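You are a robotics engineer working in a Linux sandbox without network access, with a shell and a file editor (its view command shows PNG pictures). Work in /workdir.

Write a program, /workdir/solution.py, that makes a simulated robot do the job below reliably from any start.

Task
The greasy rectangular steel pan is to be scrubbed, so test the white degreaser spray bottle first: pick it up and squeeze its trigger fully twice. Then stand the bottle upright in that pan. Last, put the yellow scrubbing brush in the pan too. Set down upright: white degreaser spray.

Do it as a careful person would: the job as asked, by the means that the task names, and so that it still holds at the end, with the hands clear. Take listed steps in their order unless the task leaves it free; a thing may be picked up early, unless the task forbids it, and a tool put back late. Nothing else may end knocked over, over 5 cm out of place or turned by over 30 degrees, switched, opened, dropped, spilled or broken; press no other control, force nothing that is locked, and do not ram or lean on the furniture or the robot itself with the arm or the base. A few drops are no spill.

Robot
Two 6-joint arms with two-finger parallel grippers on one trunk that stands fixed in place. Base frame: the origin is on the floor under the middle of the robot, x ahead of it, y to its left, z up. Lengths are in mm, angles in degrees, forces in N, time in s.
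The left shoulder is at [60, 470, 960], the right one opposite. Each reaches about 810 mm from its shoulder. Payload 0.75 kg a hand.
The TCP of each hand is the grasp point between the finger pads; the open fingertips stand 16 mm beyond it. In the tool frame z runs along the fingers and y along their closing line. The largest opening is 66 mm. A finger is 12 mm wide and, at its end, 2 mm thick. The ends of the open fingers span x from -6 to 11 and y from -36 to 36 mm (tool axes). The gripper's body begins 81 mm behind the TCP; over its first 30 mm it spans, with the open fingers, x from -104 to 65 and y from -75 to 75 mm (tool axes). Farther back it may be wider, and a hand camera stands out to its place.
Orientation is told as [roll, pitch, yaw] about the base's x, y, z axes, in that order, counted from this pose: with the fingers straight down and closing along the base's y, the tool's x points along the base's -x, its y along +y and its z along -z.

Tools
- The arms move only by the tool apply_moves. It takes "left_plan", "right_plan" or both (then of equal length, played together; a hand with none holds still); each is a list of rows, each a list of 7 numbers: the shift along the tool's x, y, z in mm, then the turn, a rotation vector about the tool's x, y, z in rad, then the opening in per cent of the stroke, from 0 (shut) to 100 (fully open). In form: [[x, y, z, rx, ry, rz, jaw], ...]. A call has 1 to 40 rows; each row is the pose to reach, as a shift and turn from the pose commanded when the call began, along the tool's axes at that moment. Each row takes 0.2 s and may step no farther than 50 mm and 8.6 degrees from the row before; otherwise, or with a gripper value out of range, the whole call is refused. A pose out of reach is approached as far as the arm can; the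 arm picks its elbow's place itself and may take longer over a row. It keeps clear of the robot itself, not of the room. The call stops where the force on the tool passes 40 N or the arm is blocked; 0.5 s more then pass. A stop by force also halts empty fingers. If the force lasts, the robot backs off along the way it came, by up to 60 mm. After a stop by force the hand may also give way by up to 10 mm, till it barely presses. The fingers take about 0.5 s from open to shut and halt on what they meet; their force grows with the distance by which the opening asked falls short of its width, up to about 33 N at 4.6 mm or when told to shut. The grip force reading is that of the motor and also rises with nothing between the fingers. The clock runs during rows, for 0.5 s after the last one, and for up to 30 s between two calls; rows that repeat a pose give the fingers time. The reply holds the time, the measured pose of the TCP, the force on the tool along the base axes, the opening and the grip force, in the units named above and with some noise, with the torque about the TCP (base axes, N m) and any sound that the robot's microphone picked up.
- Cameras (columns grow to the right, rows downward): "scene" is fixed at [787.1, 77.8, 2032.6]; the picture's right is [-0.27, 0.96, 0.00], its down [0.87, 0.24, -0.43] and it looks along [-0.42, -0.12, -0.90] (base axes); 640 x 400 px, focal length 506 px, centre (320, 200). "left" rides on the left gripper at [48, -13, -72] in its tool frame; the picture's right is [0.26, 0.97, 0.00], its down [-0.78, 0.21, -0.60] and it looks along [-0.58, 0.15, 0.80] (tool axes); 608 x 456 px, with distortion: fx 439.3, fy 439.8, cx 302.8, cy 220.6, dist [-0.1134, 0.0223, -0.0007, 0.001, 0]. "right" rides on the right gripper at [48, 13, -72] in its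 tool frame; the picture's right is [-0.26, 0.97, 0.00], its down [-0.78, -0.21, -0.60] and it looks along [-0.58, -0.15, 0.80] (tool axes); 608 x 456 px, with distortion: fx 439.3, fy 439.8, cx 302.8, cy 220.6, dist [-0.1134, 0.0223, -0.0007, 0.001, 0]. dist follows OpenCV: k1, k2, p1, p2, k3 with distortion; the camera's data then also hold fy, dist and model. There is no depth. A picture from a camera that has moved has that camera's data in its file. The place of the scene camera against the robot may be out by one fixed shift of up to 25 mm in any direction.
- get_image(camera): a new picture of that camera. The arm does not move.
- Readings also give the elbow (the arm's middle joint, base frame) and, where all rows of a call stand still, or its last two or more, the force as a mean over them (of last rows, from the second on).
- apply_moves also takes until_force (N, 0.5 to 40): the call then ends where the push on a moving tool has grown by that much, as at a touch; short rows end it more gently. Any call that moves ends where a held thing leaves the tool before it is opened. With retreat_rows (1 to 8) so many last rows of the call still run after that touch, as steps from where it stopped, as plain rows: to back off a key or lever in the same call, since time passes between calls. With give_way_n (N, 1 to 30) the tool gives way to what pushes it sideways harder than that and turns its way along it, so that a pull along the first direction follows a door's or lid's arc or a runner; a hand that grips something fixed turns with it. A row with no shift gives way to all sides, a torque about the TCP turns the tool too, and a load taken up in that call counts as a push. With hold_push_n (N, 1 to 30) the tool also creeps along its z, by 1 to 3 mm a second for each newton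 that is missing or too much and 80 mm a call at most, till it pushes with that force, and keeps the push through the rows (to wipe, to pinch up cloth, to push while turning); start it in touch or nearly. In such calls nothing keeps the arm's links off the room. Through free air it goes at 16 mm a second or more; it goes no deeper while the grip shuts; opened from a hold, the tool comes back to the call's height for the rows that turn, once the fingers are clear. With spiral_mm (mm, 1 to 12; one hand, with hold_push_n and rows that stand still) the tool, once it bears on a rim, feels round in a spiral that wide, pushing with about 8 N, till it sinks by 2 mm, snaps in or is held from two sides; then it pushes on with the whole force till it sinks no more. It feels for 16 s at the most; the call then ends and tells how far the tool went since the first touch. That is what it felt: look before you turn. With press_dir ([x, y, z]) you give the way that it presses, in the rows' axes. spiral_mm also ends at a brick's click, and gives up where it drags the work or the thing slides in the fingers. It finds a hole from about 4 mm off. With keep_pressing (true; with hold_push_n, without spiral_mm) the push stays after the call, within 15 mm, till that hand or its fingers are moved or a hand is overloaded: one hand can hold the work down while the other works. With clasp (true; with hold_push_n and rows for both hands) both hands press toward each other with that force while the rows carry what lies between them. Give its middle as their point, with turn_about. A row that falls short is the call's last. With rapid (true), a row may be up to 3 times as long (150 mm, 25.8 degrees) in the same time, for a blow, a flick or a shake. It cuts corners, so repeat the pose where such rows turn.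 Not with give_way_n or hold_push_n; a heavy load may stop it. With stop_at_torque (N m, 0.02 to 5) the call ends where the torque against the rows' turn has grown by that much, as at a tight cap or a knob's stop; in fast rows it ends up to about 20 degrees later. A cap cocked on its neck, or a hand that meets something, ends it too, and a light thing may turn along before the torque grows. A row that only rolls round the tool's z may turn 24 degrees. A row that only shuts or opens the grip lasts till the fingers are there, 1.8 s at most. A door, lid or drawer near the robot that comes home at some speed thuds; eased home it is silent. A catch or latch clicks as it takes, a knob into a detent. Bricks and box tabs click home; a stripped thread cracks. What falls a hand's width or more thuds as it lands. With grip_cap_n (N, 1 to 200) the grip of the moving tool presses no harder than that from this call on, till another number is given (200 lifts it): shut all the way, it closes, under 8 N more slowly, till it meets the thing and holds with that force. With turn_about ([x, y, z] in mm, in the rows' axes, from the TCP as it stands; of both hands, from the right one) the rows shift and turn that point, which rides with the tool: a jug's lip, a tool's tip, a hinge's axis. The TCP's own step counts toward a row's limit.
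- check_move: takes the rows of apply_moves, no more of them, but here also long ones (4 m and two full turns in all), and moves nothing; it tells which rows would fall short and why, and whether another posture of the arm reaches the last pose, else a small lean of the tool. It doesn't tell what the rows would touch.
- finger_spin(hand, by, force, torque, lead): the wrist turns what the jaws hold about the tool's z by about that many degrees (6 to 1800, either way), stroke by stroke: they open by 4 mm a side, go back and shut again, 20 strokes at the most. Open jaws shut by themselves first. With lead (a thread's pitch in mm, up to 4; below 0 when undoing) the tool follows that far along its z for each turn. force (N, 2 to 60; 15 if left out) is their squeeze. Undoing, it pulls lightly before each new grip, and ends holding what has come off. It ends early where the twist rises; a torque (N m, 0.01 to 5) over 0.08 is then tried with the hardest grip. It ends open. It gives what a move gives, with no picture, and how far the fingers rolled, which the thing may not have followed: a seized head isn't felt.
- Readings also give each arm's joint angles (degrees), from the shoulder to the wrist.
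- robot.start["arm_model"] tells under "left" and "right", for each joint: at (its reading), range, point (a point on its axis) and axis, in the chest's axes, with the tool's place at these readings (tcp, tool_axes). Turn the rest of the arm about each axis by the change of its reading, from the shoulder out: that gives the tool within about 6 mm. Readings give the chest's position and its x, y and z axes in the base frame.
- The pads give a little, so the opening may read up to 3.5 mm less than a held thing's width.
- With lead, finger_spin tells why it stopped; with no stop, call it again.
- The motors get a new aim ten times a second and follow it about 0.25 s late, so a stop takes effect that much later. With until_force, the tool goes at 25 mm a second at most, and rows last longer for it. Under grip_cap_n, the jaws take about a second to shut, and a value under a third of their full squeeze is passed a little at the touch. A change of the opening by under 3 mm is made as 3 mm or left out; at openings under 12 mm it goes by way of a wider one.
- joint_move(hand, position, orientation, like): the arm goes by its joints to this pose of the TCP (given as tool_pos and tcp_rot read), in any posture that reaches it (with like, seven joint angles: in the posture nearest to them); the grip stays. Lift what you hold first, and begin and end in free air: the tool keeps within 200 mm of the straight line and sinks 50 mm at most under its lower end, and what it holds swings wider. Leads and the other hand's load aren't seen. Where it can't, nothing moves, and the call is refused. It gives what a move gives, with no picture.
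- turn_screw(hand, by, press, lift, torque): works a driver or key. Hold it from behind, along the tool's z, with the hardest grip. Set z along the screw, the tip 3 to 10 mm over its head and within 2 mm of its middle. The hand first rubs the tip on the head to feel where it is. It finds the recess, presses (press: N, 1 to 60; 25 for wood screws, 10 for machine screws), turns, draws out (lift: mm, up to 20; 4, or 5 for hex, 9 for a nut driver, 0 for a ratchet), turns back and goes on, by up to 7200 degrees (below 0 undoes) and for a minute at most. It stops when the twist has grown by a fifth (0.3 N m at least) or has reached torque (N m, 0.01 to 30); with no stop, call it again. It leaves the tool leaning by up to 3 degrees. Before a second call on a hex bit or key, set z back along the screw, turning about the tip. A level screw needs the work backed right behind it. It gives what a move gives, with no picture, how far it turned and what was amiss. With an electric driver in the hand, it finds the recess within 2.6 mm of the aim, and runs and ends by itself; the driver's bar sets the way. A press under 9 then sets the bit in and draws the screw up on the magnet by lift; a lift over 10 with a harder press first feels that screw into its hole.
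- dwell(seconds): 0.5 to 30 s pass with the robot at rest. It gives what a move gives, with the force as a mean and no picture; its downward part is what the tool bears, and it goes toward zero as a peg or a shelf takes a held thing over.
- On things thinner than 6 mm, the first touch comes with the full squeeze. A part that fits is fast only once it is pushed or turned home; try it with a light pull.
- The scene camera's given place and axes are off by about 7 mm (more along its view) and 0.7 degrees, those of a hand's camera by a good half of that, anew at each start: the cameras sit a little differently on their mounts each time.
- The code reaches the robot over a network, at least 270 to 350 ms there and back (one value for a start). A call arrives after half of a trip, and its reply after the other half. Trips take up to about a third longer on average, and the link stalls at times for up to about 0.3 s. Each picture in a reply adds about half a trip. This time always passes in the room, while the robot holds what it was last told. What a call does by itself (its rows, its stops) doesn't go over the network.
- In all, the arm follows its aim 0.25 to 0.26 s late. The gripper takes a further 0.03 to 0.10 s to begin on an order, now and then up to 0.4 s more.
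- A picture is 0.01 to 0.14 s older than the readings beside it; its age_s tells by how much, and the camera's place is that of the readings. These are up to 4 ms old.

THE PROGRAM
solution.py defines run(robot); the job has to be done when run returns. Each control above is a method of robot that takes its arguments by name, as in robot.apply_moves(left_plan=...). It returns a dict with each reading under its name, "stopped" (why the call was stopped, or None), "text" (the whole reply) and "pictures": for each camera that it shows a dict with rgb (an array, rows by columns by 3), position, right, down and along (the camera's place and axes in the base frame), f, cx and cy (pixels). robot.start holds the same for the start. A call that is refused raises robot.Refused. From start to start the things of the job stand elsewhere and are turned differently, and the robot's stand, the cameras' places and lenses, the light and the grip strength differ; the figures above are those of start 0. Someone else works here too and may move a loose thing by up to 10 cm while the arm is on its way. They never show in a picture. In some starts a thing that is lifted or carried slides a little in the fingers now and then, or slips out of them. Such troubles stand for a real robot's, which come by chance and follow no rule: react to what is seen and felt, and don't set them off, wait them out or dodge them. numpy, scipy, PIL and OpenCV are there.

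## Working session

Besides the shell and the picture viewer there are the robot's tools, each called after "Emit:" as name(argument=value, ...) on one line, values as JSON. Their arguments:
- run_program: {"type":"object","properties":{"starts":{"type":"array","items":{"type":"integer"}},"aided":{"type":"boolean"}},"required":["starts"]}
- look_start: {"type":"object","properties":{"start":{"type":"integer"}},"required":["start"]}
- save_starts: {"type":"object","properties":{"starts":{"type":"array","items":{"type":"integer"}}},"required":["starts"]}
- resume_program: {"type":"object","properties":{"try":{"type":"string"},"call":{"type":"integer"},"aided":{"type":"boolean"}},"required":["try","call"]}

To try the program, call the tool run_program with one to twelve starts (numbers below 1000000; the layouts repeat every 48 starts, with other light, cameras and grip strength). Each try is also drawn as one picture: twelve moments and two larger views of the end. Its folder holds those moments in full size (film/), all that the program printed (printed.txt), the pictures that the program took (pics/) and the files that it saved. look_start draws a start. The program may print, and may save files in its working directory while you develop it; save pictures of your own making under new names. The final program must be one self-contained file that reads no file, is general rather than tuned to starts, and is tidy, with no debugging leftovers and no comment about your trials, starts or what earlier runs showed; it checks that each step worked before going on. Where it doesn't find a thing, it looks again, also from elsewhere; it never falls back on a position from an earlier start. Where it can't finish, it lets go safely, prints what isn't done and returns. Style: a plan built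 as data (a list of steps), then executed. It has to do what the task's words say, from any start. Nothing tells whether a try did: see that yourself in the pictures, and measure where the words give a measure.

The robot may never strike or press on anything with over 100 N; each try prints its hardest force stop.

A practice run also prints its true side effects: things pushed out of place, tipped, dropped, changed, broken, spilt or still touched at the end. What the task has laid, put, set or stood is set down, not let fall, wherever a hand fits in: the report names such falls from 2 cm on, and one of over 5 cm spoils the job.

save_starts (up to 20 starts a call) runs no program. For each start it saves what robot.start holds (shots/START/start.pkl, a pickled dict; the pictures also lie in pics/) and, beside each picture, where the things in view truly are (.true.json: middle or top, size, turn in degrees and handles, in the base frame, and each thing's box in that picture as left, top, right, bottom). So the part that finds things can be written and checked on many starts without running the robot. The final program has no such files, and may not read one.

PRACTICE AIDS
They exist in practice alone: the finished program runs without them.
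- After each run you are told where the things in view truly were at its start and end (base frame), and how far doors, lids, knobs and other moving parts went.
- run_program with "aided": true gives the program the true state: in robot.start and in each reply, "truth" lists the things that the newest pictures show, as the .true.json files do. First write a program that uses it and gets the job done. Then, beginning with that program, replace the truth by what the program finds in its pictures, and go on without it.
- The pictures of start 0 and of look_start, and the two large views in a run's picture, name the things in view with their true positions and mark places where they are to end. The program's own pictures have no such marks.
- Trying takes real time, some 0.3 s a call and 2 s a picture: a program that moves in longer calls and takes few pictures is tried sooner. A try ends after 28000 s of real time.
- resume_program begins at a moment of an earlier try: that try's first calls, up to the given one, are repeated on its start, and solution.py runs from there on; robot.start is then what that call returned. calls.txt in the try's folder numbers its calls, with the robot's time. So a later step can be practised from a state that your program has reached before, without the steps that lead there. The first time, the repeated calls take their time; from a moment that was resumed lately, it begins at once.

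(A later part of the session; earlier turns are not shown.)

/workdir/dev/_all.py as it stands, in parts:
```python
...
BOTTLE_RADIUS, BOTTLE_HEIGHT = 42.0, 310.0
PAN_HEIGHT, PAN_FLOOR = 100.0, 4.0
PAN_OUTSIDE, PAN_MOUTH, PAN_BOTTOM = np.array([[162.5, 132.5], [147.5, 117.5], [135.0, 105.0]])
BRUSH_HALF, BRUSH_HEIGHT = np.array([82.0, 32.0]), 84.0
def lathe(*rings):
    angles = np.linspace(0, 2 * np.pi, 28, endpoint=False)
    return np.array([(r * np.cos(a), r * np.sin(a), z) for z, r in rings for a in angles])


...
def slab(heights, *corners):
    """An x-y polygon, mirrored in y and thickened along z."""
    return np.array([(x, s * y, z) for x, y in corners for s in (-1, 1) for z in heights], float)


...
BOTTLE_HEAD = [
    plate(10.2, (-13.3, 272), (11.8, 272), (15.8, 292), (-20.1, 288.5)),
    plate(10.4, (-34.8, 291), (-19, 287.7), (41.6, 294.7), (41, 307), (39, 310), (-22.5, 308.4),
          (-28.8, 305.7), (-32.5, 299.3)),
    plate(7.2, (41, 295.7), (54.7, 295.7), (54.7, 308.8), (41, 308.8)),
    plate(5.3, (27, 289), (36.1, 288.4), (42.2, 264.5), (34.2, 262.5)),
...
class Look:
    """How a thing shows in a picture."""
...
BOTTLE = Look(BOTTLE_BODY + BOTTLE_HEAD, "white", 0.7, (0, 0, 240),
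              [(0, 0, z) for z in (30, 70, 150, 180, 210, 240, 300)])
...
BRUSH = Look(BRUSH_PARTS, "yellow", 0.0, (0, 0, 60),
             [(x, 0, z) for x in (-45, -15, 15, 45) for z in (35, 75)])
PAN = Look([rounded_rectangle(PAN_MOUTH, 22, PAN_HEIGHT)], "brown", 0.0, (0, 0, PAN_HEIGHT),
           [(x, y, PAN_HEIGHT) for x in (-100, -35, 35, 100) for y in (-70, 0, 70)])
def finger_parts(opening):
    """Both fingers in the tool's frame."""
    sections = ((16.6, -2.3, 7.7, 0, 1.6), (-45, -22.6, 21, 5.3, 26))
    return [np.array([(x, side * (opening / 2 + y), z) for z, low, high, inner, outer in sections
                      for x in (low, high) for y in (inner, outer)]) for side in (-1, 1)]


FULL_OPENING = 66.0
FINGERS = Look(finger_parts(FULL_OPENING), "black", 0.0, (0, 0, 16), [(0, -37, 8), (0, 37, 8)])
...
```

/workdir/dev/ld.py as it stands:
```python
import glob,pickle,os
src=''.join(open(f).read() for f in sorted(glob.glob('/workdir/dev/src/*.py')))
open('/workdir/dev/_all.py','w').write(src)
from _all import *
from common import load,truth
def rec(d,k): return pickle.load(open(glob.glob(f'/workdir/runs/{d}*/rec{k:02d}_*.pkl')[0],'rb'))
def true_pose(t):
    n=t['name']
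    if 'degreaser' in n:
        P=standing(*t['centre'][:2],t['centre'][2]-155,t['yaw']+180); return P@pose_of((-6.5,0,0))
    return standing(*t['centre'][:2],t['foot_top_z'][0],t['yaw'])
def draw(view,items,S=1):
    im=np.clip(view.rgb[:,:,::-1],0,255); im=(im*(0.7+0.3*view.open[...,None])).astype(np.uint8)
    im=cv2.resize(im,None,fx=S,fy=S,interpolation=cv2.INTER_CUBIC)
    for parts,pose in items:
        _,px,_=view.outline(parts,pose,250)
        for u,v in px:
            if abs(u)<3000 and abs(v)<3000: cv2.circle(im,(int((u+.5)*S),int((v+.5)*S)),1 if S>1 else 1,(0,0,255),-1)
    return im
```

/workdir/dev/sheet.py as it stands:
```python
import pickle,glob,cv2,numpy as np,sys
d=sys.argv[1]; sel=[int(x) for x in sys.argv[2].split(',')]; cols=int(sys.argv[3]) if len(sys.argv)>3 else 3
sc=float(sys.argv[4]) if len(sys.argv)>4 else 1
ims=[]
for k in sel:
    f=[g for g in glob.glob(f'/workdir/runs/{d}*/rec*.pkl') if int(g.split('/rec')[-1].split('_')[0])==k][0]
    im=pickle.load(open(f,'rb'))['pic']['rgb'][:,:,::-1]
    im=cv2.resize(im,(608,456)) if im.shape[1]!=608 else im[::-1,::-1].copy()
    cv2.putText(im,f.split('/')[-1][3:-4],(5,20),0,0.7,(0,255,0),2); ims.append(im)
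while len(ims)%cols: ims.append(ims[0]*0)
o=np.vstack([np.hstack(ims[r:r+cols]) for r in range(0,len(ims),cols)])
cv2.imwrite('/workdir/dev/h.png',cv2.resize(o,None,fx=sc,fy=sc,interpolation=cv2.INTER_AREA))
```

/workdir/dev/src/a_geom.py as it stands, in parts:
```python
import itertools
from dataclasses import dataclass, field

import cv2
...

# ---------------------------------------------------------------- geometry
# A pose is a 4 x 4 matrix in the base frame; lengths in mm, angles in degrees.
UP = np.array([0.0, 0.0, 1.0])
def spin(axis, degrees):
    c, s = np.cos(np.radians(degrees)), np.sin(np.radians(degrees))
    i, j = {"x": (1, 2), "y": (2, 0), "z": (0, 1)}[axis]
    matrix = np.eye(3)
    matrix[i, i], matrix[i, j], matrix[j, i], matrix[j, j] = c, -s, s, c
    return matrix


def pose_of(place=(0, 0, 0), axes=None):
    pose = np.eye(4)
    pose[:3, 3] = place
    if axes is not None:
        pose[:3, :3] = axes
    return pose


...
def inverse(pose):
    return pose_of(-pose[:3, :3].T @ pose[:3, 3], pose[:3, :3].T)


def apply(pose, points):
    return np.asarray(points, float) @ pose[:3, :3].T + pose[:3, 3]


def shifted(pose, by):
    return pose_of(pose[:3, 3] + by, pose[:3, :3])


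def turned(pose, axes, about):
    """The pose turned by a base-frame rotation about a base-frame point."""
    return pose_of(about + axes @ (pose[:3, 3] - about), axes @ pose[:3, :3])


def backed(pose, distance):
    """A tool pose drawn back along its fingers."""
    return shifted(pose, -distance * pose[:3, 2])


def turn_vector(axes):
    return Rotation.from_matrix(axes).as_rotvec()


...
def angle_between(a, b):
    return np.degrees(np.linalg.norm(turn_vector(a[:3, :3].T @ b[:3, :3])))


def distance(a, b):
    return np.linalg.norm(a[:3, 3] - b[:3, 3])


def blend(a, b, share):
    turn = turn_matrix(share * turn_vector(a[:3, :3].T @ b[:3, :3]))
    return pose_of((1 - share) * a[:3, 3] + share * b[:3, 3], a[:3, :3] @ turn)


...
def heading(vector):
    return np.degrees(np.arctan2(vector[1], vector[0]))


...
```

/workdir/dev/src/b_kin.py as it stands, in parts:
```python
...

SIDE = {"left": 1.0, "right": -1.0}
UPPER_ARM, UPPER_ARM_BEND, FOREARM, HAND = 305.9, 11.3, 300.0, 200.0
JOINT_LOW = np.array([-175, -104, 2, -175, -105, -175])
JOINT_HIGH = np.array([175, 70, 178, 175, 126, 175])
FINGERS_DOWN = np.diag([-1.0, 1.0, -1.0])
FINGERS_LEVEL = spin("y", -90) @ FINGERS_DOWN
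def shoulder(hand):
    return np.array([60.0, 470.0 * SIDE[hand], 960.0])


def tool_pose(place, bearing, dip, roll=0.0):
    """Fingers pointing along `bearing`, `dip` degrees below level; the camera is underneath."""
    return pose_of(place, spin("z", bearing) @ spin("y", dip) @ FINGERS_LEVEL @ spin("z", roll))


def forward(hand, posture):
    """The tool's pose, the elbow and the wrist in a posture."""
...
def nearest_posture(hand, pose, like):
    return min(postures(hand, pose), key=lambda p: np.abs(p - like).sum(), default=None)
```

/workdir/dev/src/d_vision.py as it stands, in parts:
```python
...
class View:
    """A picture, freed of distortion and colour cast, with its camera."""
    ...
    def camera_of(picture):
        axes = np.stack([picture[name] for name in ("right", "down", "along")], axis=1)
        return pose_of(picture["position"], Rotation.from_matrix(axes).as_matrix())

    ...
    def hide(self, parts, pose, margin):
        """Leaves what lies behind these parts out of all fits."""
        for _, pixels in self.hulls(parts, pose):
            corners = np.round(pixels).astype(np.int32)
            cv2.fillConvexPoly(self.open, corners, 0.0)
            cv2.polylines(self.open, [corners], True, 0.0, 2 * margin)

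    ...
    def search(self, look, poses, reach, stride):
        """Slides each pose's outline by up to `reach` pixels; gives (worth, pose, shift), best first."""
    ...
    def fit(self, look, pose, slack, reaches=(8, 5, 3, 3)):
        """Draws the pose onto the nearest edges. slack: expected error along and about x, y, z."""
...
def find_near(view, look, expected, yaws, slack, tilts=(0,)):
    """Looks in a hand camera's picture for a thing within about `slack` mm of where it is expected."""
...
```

View /workdir/dev/h.png

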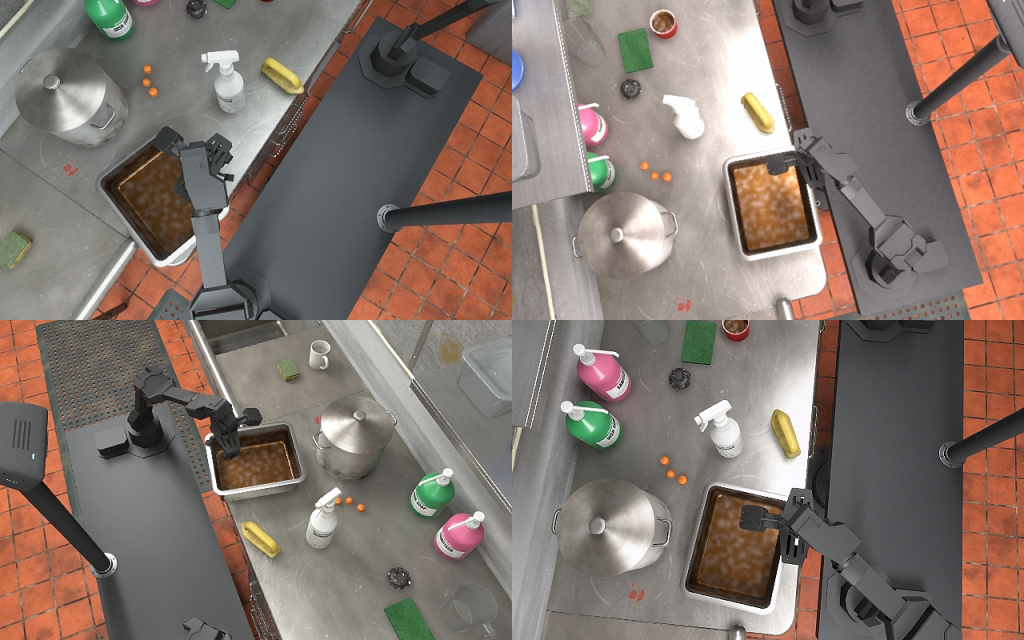

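```bash
cd /workdir/dev; cat > src/e_space.py <<'EOF'
# ---------------------------------------------------------------- clearance
# A solid is a list of boxes (low corner, high corner, radius added all round). What moves is
# checked as a cloud of points against such boxes.

BOTTLE_SOLID = [((0, 0, 10), (0, 0, 140), BOTTLE_RADIUS), ((0, 0, 140), (0, 0, 265), 19),
                ((-35, -10, 272), (55, 10, BOTTLE_HEIGHT), 0), ((30, -5, 237), (55, 5, 290), 0)]
BRUSH_SOLID = [((-62, -12, 0), (62, 12, 15), 20), ((-62, -5, 33), (55, 5, BRUSH_HEIGHT - 9), 9)]
PAN_SOLID = [box for low, high, inside in ((0, 50, PAN_BOTTOM + 3), (50, PAN_HEIGHT, PAN_MOUTH - 3))
             for s in (-1, 1) for box in (
                 ((s * inside[0], -PAN_OUTSIDE[1], low), (s * PAN_OUTSIDE[0], PAN_OUTSIDE[1], high), 0),
                 ((-PAN_OUTSIDE[0], s * inside[1], low), (PAN_OUTSIDE[0], s * PAN_OUTSIDE[1], high), 0))]
SOLID = {"bottle": BOTTLE_SOLID, "brush": BRUSH_SOLID, "pan": PAN_SOLID}
LOOK = {"bottle": BOTTLE, "brush": BRUSH, "pan": PAN}
GRIPPER_SOLID = [((-38, -77, -110), (25, 77, -70), 0), ((-118, -25, -150), (-38, 25, -88), 0),
                 ((25, -32, -105), (68, 32, -68), 0), ((-42, -42, -215), (38, 42, -110), 0)]
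LINK_RADIUS = 45.0


def finger_solid(opening):
    return [((-half, side * opening / 2, back), (half, side * (opening / 2 + thick), front), 0) for side in (-1, 1)
            for back, front, half, thick in ((-8, 16, 9, 8), (-38, -8, 18, 20), (-70, -38, 27, 30))]


def corners_of(low, high, radius=0):
    low, high = np.minimum(low, high) - radius, np.maximum(low, high) + radius
    return np.array(list(itertools.product(*zip(low, high))), float)


def cloud_of(solid, spacing=32):
    """Points along the edges of a solid's boxes."""
    points = []
    for low, high, _ in solid:
        marks = [np.linspace(a, b, int(abs(b - a) // spacing) + 2) for a, b in zip(low, high)]
        points += [p for p in itertools.product(*marks) if sum(v in ends for v, *ends in zip(p, low, high)) >= 2]
    return np.array(points, float)


HAND_CLOUD = cloud_of(GRIPPER_SOLID + finger_solid(FULL_OPENING))
CLOUD = {"bottle": np.concatenate([lathe((0, 42), (50, 42), (100, 42), (146, 42), (191, 20))[::2], *BOTTLE_HEAD]),
         "brush": slab((0, 16, 33), (-81, 16), (-74, 24), (-40, 27), (0, 29), (42, 32), (70, 17), (82, 4))}


def link_pose(start, end):
    """A frame at `start` whose x runs to `end`."""
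    along = end - start
    rise = np.degrees(np.arctan2(along[2], np.hypot(*along[:2])))
    return pose_of(start, spin("z", heading(along)) @ spin("y", -rise))


def arm_solids(hand, posture, opening):
    """An arm as a list of (solid, pose)."""
    tool, elbow, wrist = forward(hand, posture)
    return [(GRIPPER_SOLID + finger_solid(opening), tool),
            ([((0, 0, 0), (FOREARM, 0, 0), LINK_RADIUS)], link_pose(elbow, wrist)),
            ([((0, 0, 0), (UPPER_ARM, 0, 0), LINK_RADIUS)], link_pose(shoulder(hand), elbow))]


class Obstacles:
    def __init__(self, solids):
        boxes = [(pose, np.array(low, float), np.array(high, float), radius)
                 for solid, pose in solids for low, high, radius in solid]
        self.axes = np.array([pose[:3, :3] for pose, _, _, _ in boxes])
        self.middles = np.array([apply(pose, (low + high) / 2) for pose, low, high, _ in boxes])[:, None]
        self.halves = np.array([abs(high - low) / 2 for _, low, high, _ in boxes])[:, None]
        self.radii = np.array([radius for _, _, _, radius in boxes])[:, None]

    def gaps(self, points):
        """For each point, how far it is from the nearest box; below zero inside one."""
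        beyond = np.abs((points - self.middles) @ self.axes) - self.halves
        outside = np.linalg.norm(np.maximum(beyond, 0), axis=2)
        return (outside + np.minimum(beyond.max(2), 0) - self.radii).min(0)

    def gap(self, cloud, pose):
        return self.gaps(apply(pose, cloud)).min()

    def arm_gap(self, hand, posture, cloud=HAND_CLOUD):
        tool, elbow, wrist = forward(hand, posture)
        forearm = np.linspace(elbow, wrist, 7)
        gaps = self.gaps(np.concatenate([forearm, apply(tool, cloud)]))
        return min(gaps[:7].min() - LINK_RADIUS, gaps[7:].min())


def between(a, b, step):
    """Postures from a to b, at most `step` degrees apart."""
    return np.linspace(a, b, int(np.abs(b - a).max() // step) + 2)


def line_path(hand, start, goal):
    """The postures that take the tool straight from a posture to a pose; None if out of reach."""
    origin, path = forward(hand, start)[0], [start]
    count = int(max(distance(origin, goal) / 10, angle_between(origin, goal) / 2)) + 1
    for share in np.arange(1, count + 1) / count:
        posture = nearest_posture(hand, blend(origin, goal, share), path[-1])
        if posture is None or np.abs(posture - path[-1]).max() > 60:
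            return None
        path.append(posture)
    return path


def free_route(hand, start, goal, obstacles, cloud=HAND_CLOUD):
    """Postures to swing through so that the arm keeps well clear; the roomiest way that is found."""
    ends = [obstacles.arm_gap(hand, posture, cloud) for posture in (start, goal)]
    places = [forward(hand, posture)[0][:3, 3] for posture in (start, goal)]

    def room_along(a, b):
        worst = 0.0
        for posture in between(a, b, 3):
            place = forward(hand, posture)[0][:3, 3]
            wanted = min(45, *(gap - 5 + 0.2 * np.linalg.norm(place - p) for gap, p in zip(ends, places)))
            worst = min(worst, obstacles.arm_gap(hand, posture, cloud) - wanted)
            if worst < best[0]:
                break
        return worst

    def eased(posture, up, back):
        pose = forward(hand, posture)[0]
        return nearest_posture(hand, shifted(backed(pose, back), up * UP), posture)

    def stops_for(end):
        return [eased(end, up, back) for up, back in ((100, 0), (60, 80), (200, 60), (200, 160))]

    folded = [np.array([posture[0], *PARKED[1:]]) for posture in (start, goal)]
    leaving, arriving = stops_for(start) + folded[:1], stops_for(goal) + folded[1:]
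    routes = [[]] + [[stop] for stop in arriving + leaving] + [[a, b] for a in leaving for b in arriving]
    routes += [[a, *folded, b] for a in leaving[:-1] for b in arriving[:-1]]
    best = (-np.inf, [goal])
    for stops in routes:
        if all(stop is not None for stop in stops):
            way = [start, *stops, goal]
            room = min(room_along(a, b) for a, b in zip(way, way[1:]))
            best = max(best, (room, way[1:]), key=lambda r: r[0])
            if room >= 0:
                break
    if best[0] < -35:
        raise Setback(f"the {hand} arm finds no free way")
    return best[1]


EOF
cat > src/f_robot.py <<'EOF'
# ---------------------------------------------------------------- robot

# A soft joint hangs below its aim by SAG times the weight on it, and trails the aim in the sense
# of its last motion by STICK plus STICK_BY_WEIGHT times that weight. Moves aim ahead by as much.
MASSES = np.array([0.3, 0.5, 0.5])      # at the elbow, the wrist and the tool, kg
LOAD = {None: 0.0, "brush": 0.05, "bottle": 0.45}
SAG = np.array([0, 2.5, 1.1, 3.0, 3.0, 0])
STICK = np.array([0.12, 0.35, 0.4, 0.2, 0.25, 0.2])
STICK_BY_WEIGHT = np.array([0, 1.2, 0.2, 0, 0, 0])


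class Arm:
    def __init__(self, rig, hand):
        self.rig, self.hand = rig, hand
        self.jaw = 100.0
        self.held, self.grip = None, None       # what it holds, and the tool's pose in that thing's frame
        self.sense = np.zeros(6)                # how each joint moved last, -1 to 1
        self.lead = self.lag(self.posture)      # how far the joints' aims are ahead of them
        self.mount = None                       # the camera's pose in the tool's frame

    def reading(self, name):
        return self.rig.readings[f"{self.hand}_{name}"]

    @property
    def pose(self):
        turn = Rotation.from_euler("xyz", self.reading("tcp_rot"), degrees=True).as_matrix()
        return pose_of(self.reading("tool_pos"), turn @ FINGERS_DOWN)

    @property
    def posture(self):
        joints = np.delete(self.reading("joint angles"), 2)
        exact = nearest_posture(self.hand, self.pose, joints)
        return exact if exact is not None and np.abs(exact - joints).max() < 3 else joints

    @property
    def opening(self):
        return self.reading("opening")

    @property
    def load_pose(self):
        return self.pose @ inverse(self.grip)

    @property
    def cloud(self):
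        """Points of the hand and of what it holds, in the tool's frame."""
        if self.held is None:
            return HAND_CLOUD
        return np.concatenate([HAND_CLOUD, apply(inverse(self.grip), CLOUD[self.held])])

    def lag(self, posture):
        def energy(joints):
            tool, elbow, wrist = forward(self.hand, joints)
            return (MASSES @ (elbow[2], wrist[2], tool[2, 3]) + LOAD[self.held] * tool[2, 3]) / 1000

        level = energy(posture)
        weight = np.array([energy(posture + nudge) - level for nudge in np.degrees(1e-3) * np.eye(6)]) / 1e-3
        return SAG * weight + self.sense * (STICK + STICK_BY_WEIGHT * np.abs(weight))

    def aim_for(self, posture, coming_from):
        """The pose to command so that the arm comes to rest in this posture."""
        self.sense = np.clip(self.sense + (posture - coming_from) / 0.15, -1, 1)
        self.lead = self.lag(posture)
        return forward(self.hand, posture + self.lead)[0]

    def follow(self, path, pace=20.0, **options):
        """Plays a path of postures smoothly, at up to `pace` mm a row; gives why it stopped, if so."""
        path = np.array(path)
        places = np.array([forward(self.hand, posture)[0][:3, 3] for posture in path])
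        effort = np.maximum(np.linalg.norm(np.diff(places, axis=0), axis=1) / pace,
                            np.abs(np.diff(path, axis=0)).max(1) / min(0.4 * pace, 5))
        effort = np.concatenate([[0], np.cumsum(effort + 1e-6)])
        share = np.linspace(0, 1, int(1.3 * effort[-1]) + 3)
        marks = effort[-1] * (share - 0.3 * np.sin(2 * np.pi * share) / (2 * np.pi))
        steps = np.stack([np.interp(marks, effort, joint) for joint in path.T], axis=1)
        aims = [forward(self.hand, steps[0] + self.lead)[0]]
        early = path[0] - (path[min(2, len(path) - 1)] - path[0])
        for posture, before in zip(steps, [early, *steps]):
            aim, last = self.aim_for(posture, before), aims[-1]
            parts = int(max(distance(last, aim) / 30, angle_between(last, aim) / 7.5)) + 1
            aims += [blend(last, aim, (k + 1) / parts) for k in range(parts)]
        aims.append(aims[-1])
        for first in range(0, len(aims) - 1, 40):
            moves = [inverse(aims[first]) @ aim for aim in aims[first + 1:first + 41]]
            rows = [[*move[:3, 3].tolist(), *turn_vector(move[:3, :3]).tolist(), self.jaw] for move in moves]
            stopped = self.rig.call("apply_moves", **{f"{self.hand}_plan": rows}, **options).get("stopped")
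            if stopped:
                return stopped
        return None

    def move(self, goal, pace=20.0, **options):
        """Takes the tool straight to a pose."""
        path = line_path(self.hand, self.posture, goal)
        if path is None:
            raise Setback(f"a pose is out of the {self.hand} arm's reach")
        return self.follow(path, pace, **options)

    def swing(self, posture, splits=3):
        """Goes by the joints to a posture."""
        start, sense, lead = self.posture, self.sense, self.lead
        aim = self.aim_for(posture, start)
        with warnings.catch_warnings(action="ignore"):
            angles = Rotation.from_matrix(aim[:3, :3] @ FINGERS_DOWN).as_euler("xyz", degrees=True)
        try:
            reply = self.rig.call("joint_move", hand=self.hand, position=aim[:3, 3].tolist(),
                                  orientation=angles.tolist(), like=np.insert(posture, 2, 0).tolist())
        except self.rig.robot.Refused as refusal:
            self.sense, self.lead = sense, lead
            if not splits:
                raise Setback(f"the {self.hand} arm can't swing there: {refusal}") from None
            self.swing((start + posture) / 2, splits - 1)
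            self.swing(posture, splits - 1)
        else:
            if reply.get("stopped"):
                raise Setback(f"the {self.hand} arm was stopped: {reply['stopped']}")

    def set_jaw(self, opening, rows=2):
        """Opens or shuts the fingers (opening in mm) and gives the reply."""
        self.jaw = float(np.clip(100 * opening / FULL_OPENING, 0, 100))
        return self.rig.call("apply_moves", **{f"{self.hand}_plan": [[0, 0, 0, 0, 0, 0, self.jaw]] * rows})

    def calibrate(self, picture):
        """Finds how the camera really sits from where the open fingers show in its picture."""
        view = View(picture, inverse(self.pose) @ View.camera_of(picture))
        axes = view.camera[:3, :3]
        _, pose, shift = view.search(FINGERS, [pose_of(d * axes[:, 2]) for d in range(-12, 13, 4)], 40, 2)[0]
        guess = shifted(pose, axes[:, :2] @ shift * 100 / view.f)
        fingers = view.fit(FINGERS, guess, np.array([8, 8, 8, 0.3, 0.3, 0.3]), (12, 8, 8, 5, 3, 3))
        self.mount = inverse(fingers.pose) @ view.camera
        return fingers.score

    def look(self):
        picture = self.rig.picture(self.hand)
        view = View(picture, self.pose @ self.mount)
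        view.hide(finger_parts(self.opening), self.pose, 8)
        return view


class Rig:
    """The robot with its newest readings."""

    def __init__(self, robot):
        self.robot, self.readings = robot, dict(robot.start)
        self.arms = {hand: Arm(self, hand) for hand in SIDE}

    def call(self, name, **arguments):
        reply = getattr(self.robot, name)(**arguments)
        self.readings.update(reply)
        return reply

    def picture(self, camera):
        return self.call("get_image", camera=camera)["pictures"][camera]

    def other(self, arm):
        return self.arms[OTHER[arm.hand]]

    def holding(self, name):
        return next((arm for arm in self.arms.values() if arm.held == name), None)


EOF
python - <<'EOF'
s=open('src/a_geom.py').read()
s=s.replace("import itertools\nfrom dataclasses import dataclass, field","import itertools\nimport warnings\nfrom dataclasses import dataclass")
s=s.replace('''# ---------------------------------------------------------------- geometry''','''
class Setback(Exception):
    """A step did not work; the plan is taken up again at the first thing that is still undone."""


# ---------------------------------------------------------------- geometry''')
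open('src/a_geom.py','w').write(s)
s=open('src/b_kin.py').read()
s=s.replace('''SIDE = {"left": 1.0, "right": -1.0}
''','''SIDE = {"left": 1.0, "right": -1.0}
OTHER = {"left": "right", "right": "left"}
''').replace('''FINGERS_DOWN = np''','''PARKED = np.array([-40.0, -42, 100, 0, 95, 0])
FINGERS_DOWN = np''',1)
open('src/b_kin.py','w').write(s+"\n")
s=open('src/d_vision.py').read(); open('src/d_vision.py','w').write(s.rstrip("\n")+"\n\n\n")
EOF
python - <<'EOF'
from ld import *
np.set_printoptions(suppress=True,precision=1,linewidth=200)
P,e,w=forward('right',PARKED); print(P[:3,3],P[:3,2],e,w,len(HAND_CLOUD), apply(P,HAND_CLOUD)[:,2].min())
EOF
cat > ex8.py <<'EOF'
import pickle
np.set_printoptions(suppress=True,precision=1,linewidth=200)
def run(robot):
    rig=Rig(robot); A=rig.arms["left"]; H=rig.arms["right"]; H.jaw=0; n=[0]
    A.sense=np.array([0,1,-1,0,0,0.]); A.lead=A.lag(A.posture)
    print(A.calibrate(robot.start["pictures"]["left"]))
    def T(name): return next((x for x in rig.readings["truth"] if x["name"]==name),{})
    def tb(): b=T("white degreaser spray"); return b.get("centre"),b.get("tilt"),b.get("yaw"),"trig",T("degreaser trigger").get("now")
    def sq(P,x,z,dip,roll,depth,yaw):
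        T=tool_pose((x,0,z),-90+yaw,dip); T=turned(T,spin("y",-roll),T[:3,3]); return P@T@pose_of((-2.7,0,depth-16.6))
    P=A.pose@inverse(backed(tool_pose((13,0,264),-90,20)@pose_of((0,0,2)),35))
    def look(P,tag):
        pic=rig.picture("left"); n[0]+=1; pickle.dump({"pic":pic,"mount":A.mount,"read":{k:v for k,v in rig.readings.items() if k not in("pictures","arm_model")}},open(f"rec{n[0]:02d}_{tag}.pkl","wb"))
        v=View(pic,A.pose@A.mount); v.hide(finger_parts(A.opening),A.pose,8)
        s=find_near(v,BOTTLE if tag!="shut" else Look(BOTTLE.parts[:-2],"white",.7,BOTTLE.middle,BOTTLE.inside),P,[0],6,(0,)); T=inverse(s.pose)@A.pose; op=A.opening
        if tag in("c","in","shut"): print("   ",tag,round(s.score,2),"front",apply(T,(2.7,op/2,16.6)),"rear",apply(T,(2.7,-op/2,16.6)),op,tb())
        return s.pose
    errs=[]
    def go(G,pace):
        A.move(G,pace); E=inverse(G)@A.pose; errs.append(E[:3,3])
    for a in PROBES:
        print("PROBE",a); errs.clear()
        go(backed(sq(P,*a),60),12); P=look(P,"a"); go(backed(sq(P,*a),35),8)
        P=look(P,"b"); go(backed(sq(P,*a),22),6)
        P=look(P,"c"); go(sq(P,*a),5)
        P=look(P,"in")
        r=A.set_jaw(0,4); look(P,"shut"); A.set_jaw(66,3); go(backed(A.pose,35),8); print("    click" if "click" in r["text"] else "    -",*errs)
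PROBES=[(15,262,10,0,8,0),(15,262,10,-4,8,0),(15,260,15,0,6,0),(14.5,264,0,0,8,0),(16,258,15,0,6,0)]
EOF
cat src/[a-f]*.py ex8.py > ../solution.py
```

```text
[ 204.8 -591.5 1203.8] [ 0.3 -0.3 -0.9] [ -59.6 -369.6 1223. ] [ 135.3 -533.1 1382. ] 188 1185.4612654291016
```

Emit:
resume_program(try="009_start40", call=25, aided=true)

```text
start 40: the program ran to its end; ended at 134 s after 60 calls; force stops 0; side effects: degreaser is still touched; picture: runs/014_start40/film.png
truly, at the start (base frame, mm): white degreaser spray middle [559.0, -227.0, 1010.0], turned 168.0 degrees; gastro pan top [373.0, 69.0, 859.0], turned -84.0 degrees; scrubbing brush middle [414.0, -245.0, 897.0], turned 51.0 degrees; steam pan middle [373.0, 69.0, 905.0], turned -84.0 degrees; baked-on ramekin middle [483.0, -650.0, 878.0], turned -90.0 degrees; stock pot lid middle [713.0, 40.0, 1069.0], turned 0.0 degrees
truly, at the end (base frame, mm): white degreaser spray middle [399.0, -15.0, 1143.0], turned -178.0 degrees; degreaser trigger middle [435.0, -11.0, 1252.0], turned to -0.0 degrees (shut 0.0, open 22.0); gastro pan top [373.0, 69.0, 859.0], turned -84.0 degrees; scrubbing brush middle [414.0, -245.0, 897.0], turned 51.0 degrees; steam pan middle [373.0, 69.0, 905.0], turned -84.0 degrees; stock pot lid middle [713.0, 40.0, 1069.0], turned 0.0 degrees; carrot end middle [588.0, -125.0, 863.0], turned -10.0 degrees; stock pot middle [713.0, 40.0, 951.0], turned 0.0 degrees; carrot end middle [628.0, -140.0, 863.0], turned -90.0 degrees
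truly, parts that move: degreaser trigger turns from 0 (shut) to 22 (open) degrees: -0 at the start, -0 to -0 on the way, -0 at the end
0.7676734252017278
PROBE (15, 262, 10, 0, 8, 0)
    c 0.65 front [ 47.8  13.3 264.7] rear [-18.3  12.7 264.8] 66.1 ([401.0, -10.0, 1150.0], 1, -166.0, 'trig', -0.0)
    in 0.66 front [ 47.6   4.5 264.9] rear [-18.5   2.9 264.5] 66.1 ([408.0, -15.0, 1150.0], 1, -167.0, 'trig', -0.0)
    shut 0.81 front [ 16.9   5.8 264.4] rear [-17.    4.8 264. ] 33.9 ([413.0, -18.0, 1150.0], 1, -168.0, 'trig', -0.0)
    - [0.9 0.5 2.5] [-2.8 -0.6 -3.1] [-0.1 -0.8  0.5] [-2.8  5.3 -4. ] [7.3 8.3 0.7]
PROBE (15, 262, 10, -4, 8, 0)
    c 0.66 front [ 49.1  13.9 263.8] rear [-16.8  12.4 269.3] 66.1 ([401.0, -11.0, 1149.0], 3, -168.0, 'trig', -0.0)
    in 0.16 front [ 49.7   0.4 259. ] rear [-16.2  -0.4 265. ] 66.1 ([414.0, -9.0, 1149.0], 7, -166.0, 'trig', -0.0)
    shut 0.18 front [  0.6   3.8 261. ] rear [  0.6   3.8 261. ] 0.0 ([422.0, -15.0, 1148.0], 8, -168.0, 'trig', -0.0)
    - [-0.2  0.3 -1.2] [-3.6 -0.9 -2.6] [-1.7  0.9 -0.2] [-3.3 -0.9 -3.2] [ 8.4 -2.8  5.6]
PROBE (15, 260, 15, 0, 6, 0)
    c 0.37 front [ 47.   10.4 266.3] rear [-18.9   5.  268.9] 66.1 ([409.0, 0.0, 1148.0], 12, -166.0, 'trig', -0.0)
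    in 0.41 front [ 47.    5.5 266.7] rear [-19.1   4.2 268.5] 66.1 ([414.0, -2.0, 1148.0], 14, -167.0, 'trig', -0.0)
    shut 0.72 front [ 17.3   2.9 264.1] rear [-17.9  -0.5 264.3] 35.3 ([415.0, -9.0, 1147.0], 10, -170.0, 'trig', -0.0)
    - [-1.7  1.5 -0.7] [-1.9 -0.2 -1.6] [-0.4  1.  -0.8] [-6.5  1.4 -6.3] [7.7 6.4 3.1]
PROBE (14.5, 264, 0, 0, 8, 0)
    c 0.33 front [ 46.6  14.7 271.5] rear [-19.5  15.1 270. ] 66.1 ([406.0, -11.0, 1146.0], 2, -173.0, 'trig', -0.0)
    in 0.21 front [ 43.    7.5 276.5] rear [-23.   10.6 275.9] 66.1 ([418.0, -7.0, 1147.0], 15, -175.0, 'trig', -0.0)
    shut 0.41 front [ 25.7  14.6 277.3] rear [ 25.7  14.6 277.3] 0.0 ([419.0, -8.0, 1147.0], 16, -174.0, 'trig', -0.0)
    - [-1.1  1.1  0.2] [-2.9 -1.6 -1.1] [-1.   0.4 -1.3] [-5.3 -1.3 -3.9] [ 8.8 -8.4  8.7]
PROBE (16, 258, 15, 0, 6, 0)
    c 0.66 front [ 47.1  17.1 267.9] rear [-18.7  17.1 267.4] 65.8 ([404.0, -5.0, 1144.0], 7, -170.0, 'trig', -0.0)
    in 0.64 front [ 48.3   4.4 261.9] rear [-17.8   2.7 260.8] 66.1 ([409.0, -9.0, 1144.0], 7, -171.0, 'trig', -0.0)
    shut 0.65 front [ 18.1   4.8 264.4] rear [-16.6   0.8 261.9] 35.0 ([411.0, -18.0, 1143.0], 3, -177.0, 'trig', -0.0)
    - [-3.2 -0.2 -3.9] [2.6 0.7 2.9] [-4.1 -1.2 -2.7] [-3.4  3.6 -4.4] [8.5 6.4 2.4]
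```

```bash
cd /workdir/dev; python - <<'EOF'
s=open('ex8.py').read()
s=s[:s.index("    for a in PROBES:")]+'''    for z,dip,roll,yaw,a1,d1,a2,d2 in PROBES:
        print("PROBE",z,dip,roll,yaw); errs.clear()
        def tp(across,depth): return P@tool_pose((0,0,z),-90-yaw,dip,roll)@pose_of((-2.7,across,depth-16.6))
        go(tp(a1,-70),12); P=look(P,"a"); go(tp(a1,-42),8)
        P=look(P,"b"); go(tp(a1,-23),6)
        P=look(P,"c"); go(tp(a1,d1),5)
        P=look(P,"in"); go(tp(a2,d2),4)
        P=look(P,"in")
        r=A.set_jaw(0,4); look(P,"shut"); A.set_jaw(66,3); look(P,"in")
        go(backed(A.pose,35),8); print("    click" if "click" in r["text"] else "    -",*errs)
PROBES=[(263,15,-2.5,12,17,-11,14.5,6),(264,15,0,12,17,-11,14.5,6),(262,15,-2.5,15,17,-13,14,5),(263,15,-2.5,12,17,-11,14.5,6)]
'''
open('ex8.py','w').write(s)
EOF
cat src/[a-f]*.py ex8.py > ../solution.py
```

```text
(no output)
```

Emit:
resume_program(try="009_start40", call=25, aided=true)

```text
start 40: the program ran to its end; ended at 127 s after 60 calls; force stops 0; side effects: degreaser is still touched; degreaser does not stay where it was left; picture: runs/015_start40/film.png
truly, at the start (base frame, mm): white degreaser spray middle [559.0, -227.0, 1010.0], turned 168.0 degrees; gastro pan top [373.0, 69.0, 859.0], turned -84.0 degrees; scrubbing brush middle [414.0, -245.0, 897.0], turned 51.0 degrees; steam pan middle [373.0, 69.0, 905.0], turned -84.0 degrees; baked-on ramekin middle [483.0, -650.0, 878.0], turned -90.0 degrees; stock pot lid middle [713.0, 40.0, 1069.0], turned 0.0 degrees
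truly, at the end (base frame, mm): white degreaser spray middle [434.0, -25.0, 1126.0], turned -170.0 degrees; degreaser trigger middle [464.0, -36.0, 1236.0], turned to -0.0 degrees (shut 0.0, open 22.0); gastro pan top [373.0, 69.0, 859.0], turned -84.0 degrees; scrubbing brush middle [414.0, -245.0, 897.0], turned 51.0 degrees; steam pan middle [373.0, 69.0, 905.0], turned -84.0 degrees; stock pot lid middle [713.0, 40.0, 1069.0], turned 0.0 degrees; carrot end middle [588.0, -125.0, 863.0], turned -10.0 degrees; stock pot middle [713.0, 40.0, 951.0], turned 0.0 degrees; carrot end middle [628.0, -140.0, 863.0], turned -90.0 degrees; carrot end middle [653.0, -180.0, 863.0], turned -50.0 degrees
truly, parts that move: degreaser trigger turns from 0 (shut) to 22 (open) degrees: -0 at the start, -0 to 20.4 on the way, -0 at the end
 front [ -8.5 -14.4 286.7] rear [ -8.5 -14.4 286.7] 0.0 ([420.0, -11.0, 1148.0], 11, -168.0, 'trig', -0.0)
    in 0.27 front [ 43.8 -17.7 286.9] rear [-18.3   4.6 290. ] 66.1 ([420.0, -11.0, 1145.0], 11, -168.0, 'trig', -0.0)
    click [-2.9 -0.9  0.1] [ 0.4  0.5 -0.3] [-0.1 -0.1 -0.3] [ 1.3 -0.2 -0.3] [-4.2  1.6 -4. ] [-1.4 -3.8 -2.7]
PROBE 264 15 0 12
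    c 0.31 front [ 55.2  10.6 276.2] rear [ -9.8  23.  274.7] 66.1 ([420.0, -11.0, 1140.0], 10, -168.0, 'trig', -0.0)
    in 0.3 front [ 52.5   7.6 265.5] rear [-12.1  21.2 265. ] 66.1 ([420.0, -11.0, 1139.0], 10, -168.0, 'trig', -0.0)
    in 0.27 front [ 49.1  -7.4 264.2] rear [-16.3   1.6 265. ] 66.1 ([422.0, -13.0, 1138.0], 10, -168.0, 'trig', -0.0)
    shut 0.37 front [  5.    2.1 256.3] rear [  5.    2.1 256.3] 0.0 ([430.0, -23.0, 1137.0], 8, -169.0, 'trig', -0.0)
    in 0.18 front [ 53.3  -6.6 273.9] rear [-12.3  -1.2 274.8] 65.8 ([428.0, -8.0, 1140.0], 20, -169.0, 'trig', -0.0)
    - [-1.5  0.3 -0.1] [-2.2  0.2 -2.8] [-1.1  0.7  0.4] [-0.1 -2.2 -0.4] [-0.9  0.7  0.1] [ 5.9 -4.5  6. ]
PROBE 262 15 -2.5 15
    c 0.64 front [ 54.8   8.3 266.9] rear [ -9.2  24.5 269.1] 66.1 ([417.0, -18.0, 1134.0], 3, -167.0, 'trig', -0.0)
    in 0.66 front [ 52.   -0.1 262.7] rear [-12.   16.2 266.4] 66.1 ([417.0, -18.0, 1134.0], 3, -167.0, 'trig', -0.0)
    in 0.68 front [ 48.1  -6.5 262.8] rear [-16.3   8.3 264.5] 66.1 ([421.0, -21.0, 1134.0], 4, -168.0, 'trig', 0.1)
    shut 0.66 front [ 34.5  -4.5 263.1] rear [-16.2   7.9 264. ] 52.1 ([423.0, -22.0, 1134.0], 5, -168.0, 'trig', 20.4)
    in 0.67 front [ 47.   -9.9 263.1] rear [-17.2   5.7 264.9] 66.1 ([421.0, -19.0, 1133.0], 5, -168.0, 'trig', 0.5)
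    click [-2.7 -0.3 -2.1] [-0.1 -0.1 -1.5] [-0.6  0.  -0.3] [-0.2 -0.2  0.1] [-1.7  5.3 -7.2] [ 7.1 -2.2  6.2]
PROBE 263 15 -2.5 12
    c 0.67 front [ 52.3  13.7 267.5] rear [-12.7  25.  270.8] 66.1 ([414.0, -21.0, 1132.0], 3, -167.0, 'trig', -0.0)
    in 0.7 front [ 50.7   1.3 266.6] rear [-14.   14.7 268.9] 66.1 ([414.0, -21.0, 1132.0], 3, -167.0, 'trig', -0.0)
    in 0.25 front [ 51.9 -17.6 264.1] rear [-13.2  -7.9 270.4] 66.1 ([422.0, -18.0, 1133.0], 6, -168.0, 'trig', -0.0)
    shut 0.21 front [ 20.  -23.7 262.2] rear [ 20.  -23.7 262.2] 0.0 ([434.0, -25.0, 1130.0], 9, -170.0, 'trig', -0.0)
    in 0.18 front [ 40.8 -15.8 277.8] rear [-23.6  -3.7 283.4] 65.8 ([434.0, -25.0, 1128.0], 9, -170.0, 'trig', -0.0)
    click [-0.5 -0.8 -0.8] [-1.1  2.3 -0.3] [-0.9 -1.7 -1.3] [-1.7 -1.2 -1.5] [-4.   1.5 -4.1] [-1.3 -3.2 -1.8]
```

```bash
cd /workdir; head -8 runs/015_start40/printed.txt | cut -c1-200; cd dev; rm -f h.png; python sheet.py 015 3,4,5,6,19,20 3 0.7
```

```text
0.7676734252017278
PROBE 263 15 -2.5 12
    c 0.67 front [ 53.9  12.6 266. ] rear [-11.   24.4 269.2] 66.1 ([401.0, -10.0, 1150.0], 1, -166.0, 'trig', -0.0)
    in 0.69 front [ 52.    0.7 263.1] rear [-12.7  14.2 265.8] 66.1 ([401.0, -10.0, 1150.0], 1, -166.0, 'trig', -0.0)
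    in 0.22 front [ 39.4 -19.1 277.8] rear [-24.2  -1.2 279.9] 66.1 ([410.0, -7.0, 1150.0], 7, -166.0, 'trig', -0.0)
    shut 0.45 front [ -8.5 -14.4 286.7] rear [ -8.5 -14.4 286.7] 0.0 ([420.0, -11.0, 1148.0], 11, -168.0, 'trig', -0.0)
    in 0.27 front [ 43.8 -17.7 286.9] rear [-18.3   4.6 290. ] 66.1 ([420.0, -11.0, 1145.0], 11, -168.0, 'trig', -0.0)
    click [-2.9 -0.9  0.1] [ 0.4  0.5 -0.3] [-0.1 -0.1 -0.3] [ 1.3 -0.2 -0.3] [-4.2  1.6 -4. ] [-1.4 -3.8 -2.7]
```

View /workdir/dev/h.png

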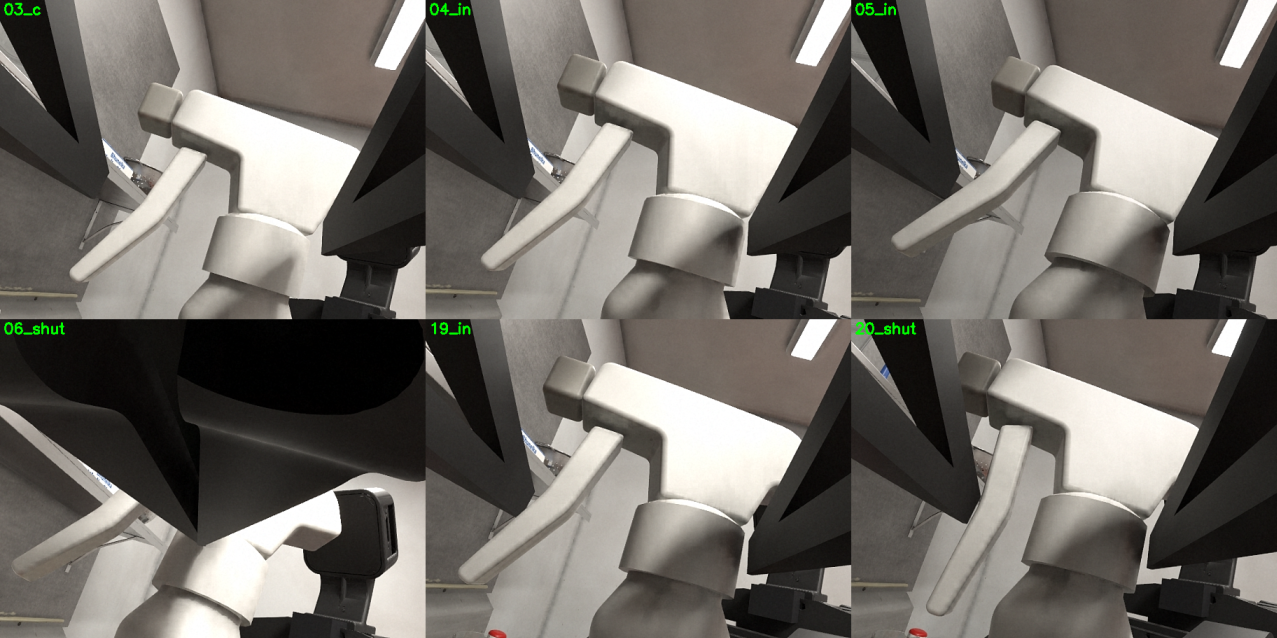

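```bash
cd /workdir/dev; python - <<'EOF'
s=open('ex8.py').read()
s=s[:s.index("    for z,dip,roll,yaw")]+'''    for k,(z,dip,roll,yaw,a1,d1,a2,d2) in enumerate(PROBES):
        print("PROBE",z,dip,roll,yaw); errs.clear()
        def tp(across,depth): return P@tool_pose((0,0,z),-90-yaw,dip,roll)@pose_of((-2.7,across,depth-16.6))
        go(tp(a1,-70),12); P=look(P,"a"); go(tp(a1,-42),8)
        P=look(P,"b"); go(tp(a1,-23),6)
        P=look(P,"b"); go(tp(a1,d1),5); go(tp(a2,d1),3)
        P=look(P,"in"); go(tp(a2,d2),4)
        P=look(P,"in")
        if k==0:
            for cap in (5,10,15,20,25,30):
                r=rig.call("apply_moves",left_plan=[[0,0,0,0,0,0,0]]*5,grip_cap_n=cap); rig.picture("left"); print("   cap",cap,A.opening,A.reading("grasp_force"),tb()[-1],"click" in r["text"])
            rig.call("apply_moves",left_plan=[[0,0,0,0,0,0,0]],grip_cap_n=200)
        r=A.set_jaw(0,4); look(P,"shut"); A.set_jaw(66,3); P=look(P,"d")
        go(tp(a2,d1),5); go(tp(a2,-30),8); print("    click" if "click" in r["text"] else "    -",*errs)
PROBES=[(270,5,0,12,15,-10,11.5,7),(272,0,-3,12,15,-10,11.5,7),(269,10,0,15,15,-12,11.5,7),(268,5,0,12,15,-10,12,7)]
'''
open('ex8.py','w').write(s)
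EOF
cat src/[a-f]*.py ex8.py > ../solution.py
```

```text
(no output)
```

Emit:
resume_program(try="009_start40", call=25, aided=true)

```text
start 40: the program ran to its end; ended at 155 s after 81 calls; force stops 0; side effects: degreaser is still touched; picture: runs/016_start40/film.png
truly, at the start (base frame, mm): white degreaser spray middle [559.0, -227.0, 1010.0], turned 168.0 degrees; gastro pan top [373.0, 69.0, 859.0], turned -84.0 degrees; scrubbing brush middle [414.0, -245.0, 897.0], turned 51.0 degrees; steam pan middle [373.0, 69.0, 905.0], turned -84.0 degrees; baked-on ramekin middle [483.0, -650.0, 878.0], turned -90.0 degrees; stock pot lid middle [713.0, 40.0, 1069.0], turned 0.0 degrees
truly, at the end (base frame, mm): white degreaser spray middle [402.0, -6.0, 1144.0], turned -165.0 degrees; degreaser trigger middle [429.0, -4.0, 1256.0], turned to -0.0 degrees (shut 0.0, open 22.0); gastro pan top [373.0, 69.0, 859.0], turned -84.0 degrees; scrubbing brush middle [414.0, -245.0, 897.0], turned 51.0 degrees; steam pan middle [373.0, 69.0, 905.0], turned -84.0 degrees; stock pot lid middle [713.0, 40.0, 1069.0], turned 0.0 degrees; carrot end middle [588.0, -125.0, 863.0], turned -10.0 degrees; stock pot middle [713.0, 40.0, 951.0], turned 0.0 degrees; carrot end middle [628.0, -140.0, 863.0], turned -90.0 degrees
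truly, parts that move: degreaser trigger turns from 0 (shut) to 22 (open) degrees: -0 at the start, -0 to 18.7 on the way, -0 at the end
0.7676734252017278
PROBE 270 5 0 12
    in 0.68 front [ 48.   -1.1 267.6] rear [-16.8  12.2 268. ] 66.1 ([401.0, -10.0, 1150.0], 1, -166.0, 'trig', -0.0)
    in 0.68 front [ 44.6  -8.6 271.5] rear [-20.2   4.4 270.4] 66.1 ([404.0, -11.0, 1150.0], 1, -166.0, 'trig', -0.0)
   cap 5 65.5 6.0 0.1 False
   cap 10 65.1 9.0 0.7 False
   cap 15 62.6 12.7 4.7 False
   cap 20 59.8 19.0 9.7 False
   cap 25 58.1 21.2 12.7 True
   cap 30 54.2 31.4 18.6 False
    shut 0.69 front [ 34.7  -6.8 270.5] rear [-18.3   4.1 269. ] 54.2 ([405.0, -12.0, 1151.0], 1, -166.0, 'trig', 18.7)
    - [ 0.5 -0.4  1.1] [-2.2 -0.1 -0.6] [-0.9  0.4  0.1] [ 0.  -0.5 -0.4] [2.7 1.6 1.4] [-1.1  4.  -4.7] [ 1.6 -4.2  3.8] [ 1.  -0.4 -0.8]
PROBE 272 0 -3 12
    in 0.73 front [ 48.   -1.4 265.2] rear [-16.5  12.2 269.1] 66.1 ([401.0, -8.0, 1148.0], 1, -165.0, 'trig', -0.0)
    in 0.38 front [ 42.2  -8.8 277.5] rear [-21.4   8.7 280.9] 66.1 ([408.0, -6.0, 1149.0], 7, -166.0, 'trig', -0.0)
    shut 0.34 front [ 24.4   1.9 286.2] rear [ 24.4   1.9 286.2] 0.0 ([409.0, 1.0, 1148.0], 16, -165.0, 'trig', -0.0)
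    - [-0.3  0.7 -0.2] [-4.6 -1.7 -1.7] [ 0.6 -0.1  0.4] [ 0.6  0.4 -0.6] [3.8 2.5 1.4] [-3.5  0.9 -3.8] [-4.  -0.8 -4.5] [10.1  1.4  5.7]
PROBE 269 10 0 15
    in 0.66 front [ 47.1  -2.1 266.2] rear [-16.6  14.5 267.2] 65.8 ([405.0, -3.0, 1145.0], 9, -167.0, 'trig', -0.0)
    in 0.69 front [ 43.8 -12.2 270. ] rear [-19.9   4.6 269.1] 65.8 ([407.0, -4.0, 1145.0], 9, -167.0, 'trig', -0.0)
    shut 0.69 front [ 34.3 -10.3 269.9] rear [-18.6   4.3 268.2] 54.9 ([408.0, -5.0, 1146.0], 10, -167.0, 'trig', 17.6)
    click [-1.8  0.3 -1.3] [-1.   0.4 -3.3] [-0.5  0.2  1.5] [-0.9 -0.7 -0.5] [3.4 1.1 2.4] [-1.1  2.6 -5.3] [ 4.  -1.3  5.3] [-0.8 -1.6 -0. ]
PROBE 268 5 0 12
    in 0.66 front [ 48.3  -2.  263.4] rear [-16.3  11.9 263.7] 66.1 ([403.0, -5.0, 1145.0], 6, -166.0, 'trig', -0.0)
    in 0.67 front [ 44.7  -9.6 270.8] rear [-20.    3.8 269.8] 66.1 ([404.0, -6.0, 1145.0], 6, -166.0, 'trig', -0.0)
    shut 0.71 front [ 34.6  -7.7 270. ] rear [-17.7   3.3 268. ] 53.5 ([405.0, -6.0, 1145.0], 7, -166.0, 'trig', 18.7)
    click [-0.4 -0.4 -0.8] [-1.9 -0.2 -2.2] [-2.3  0.3  0.3] [-1.3  1.2  0.2] [4.6 1.3 2.4] [-2.7  2.4 -5.7] [ 2.6 -1.4  1.2] [ 0.4 -2.4  0.8]
```

```bash
cd /workdir/dev; cat > ex9.py <<'EOF'
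import pickle
np.set_printoptions(suppress=True,precision=1,linewidth=200)
def run(robot):
    rig=Rig(robot); A=rig.arms["left"]; H=rig.arms["right"]; H.jaw=0; n=[0]
    H.held="bottle"; H.sense=np.array([1,-1,-1,0,0,0.]); H.lead=H.lag(H.posture)
    print(A.calibrate(rig.picture("left")))
    def T(name): return next((x for x in rig.readings["truth"] if x["name"]==name),{})
    def tb(): b=T("white degreaser spray"); return b.get("centre"),b.get("tilt"),b.get("yaw"),"trig",T("degreaser trigger").get("now")
    G=tool_pose((340,30,1205),68,0)
    for k in range(2): H.move(G,12); print("holder err",H.pose[:3,3]-G[:3,3],angle_between(G,H.pose),H.posture)
    P=H.pose@inverse(tool_pose((0,0,215),40.5,0)@pose_of((0,0,4)))
    def look(P,tag,slack=6):
        pic=rig.picture("left"); n[0]+=1; pickle.dump({"pic":pic,"mount":A.mount,"read":{k:v for k,v in rig.readings.items() if k not in("pictures","arm_model")}},open(f"rec{n[0]:02d}_{tag}.pkl","wb"))
        v=View(pic,A.pose@A.mount); v.hide(finger_parts(A.opening),A.pose,8)
        s=find_near(v,BOTTLE if tag!="shut" else Look(BOTTLE.parts[:-2],"white",.7,BOTTLE.middle,BOTTLE.inside),P,[0],slack,(0,) if slack<10 else (-4,0,4)); T=inverse(s.pose)@A.pose; op=A.opening
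        if tag in("in","shut","cam"): print("   ",tag,round(s.score,2),"front",apply(T,(2.7,op/2,16.6)),"rear",apply(T,(2.7,-op/2,16.6)),op,tb())
        return s.pose
    errs=[]
    def go(G,pace):
        A.move(G,pace); E=inverse(G)@A.pose; errs.append(E[:3,3])
    for k,(z,dip,roll,y1,a1,y2) in enumerate(PROBES):
        print("PROBE",z,dip,roll,y1,a1,y2); errs.clear()
        def tp(yaw,across,depth): return P@tool_pose((0,0,z+depth_end*np.sin(np.radians(dip))),-90-yaw,dip,roll)@pose_of((-2.7,across,depth-16.6))
        depth_end=9
        if k==0: A.swing(nearest_posture("left",tp(y1,a1,-140),np.zeros(6))); P=look(P,"a",40)
        go(tp(y1,a1,-85),12); P=look(P,"a"); go(tp(y1,a1,-50),8)
        P=look(P,"b"); go(tp(y1,a1,-20),6)
        P=look(P,"b"); go(tp(y1,a1,9),5)
        P=look(P,"in"); go(tp(y2,14,9),5)
        P=look(P,"cam")
        r=A.set_jaw(0,4); look(P,"shut"); A.set_jaw(66,3); P=look(P,"cam")
        go(tp(y1,a1,9),5); P=look(P,"in"); go(tp(y1,a1,-50),8); print("    click" if "click" in r["text"] else "    -",*errs)
PROBES=[(256,18,0,42,11.5,4),(251,18,0,45,11.5,4),(256,18,-3,42,11.5,12)]
EOF
cat src/[a-f]*.py ex9.py > ../solution.py
```

```text
(no output)
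```

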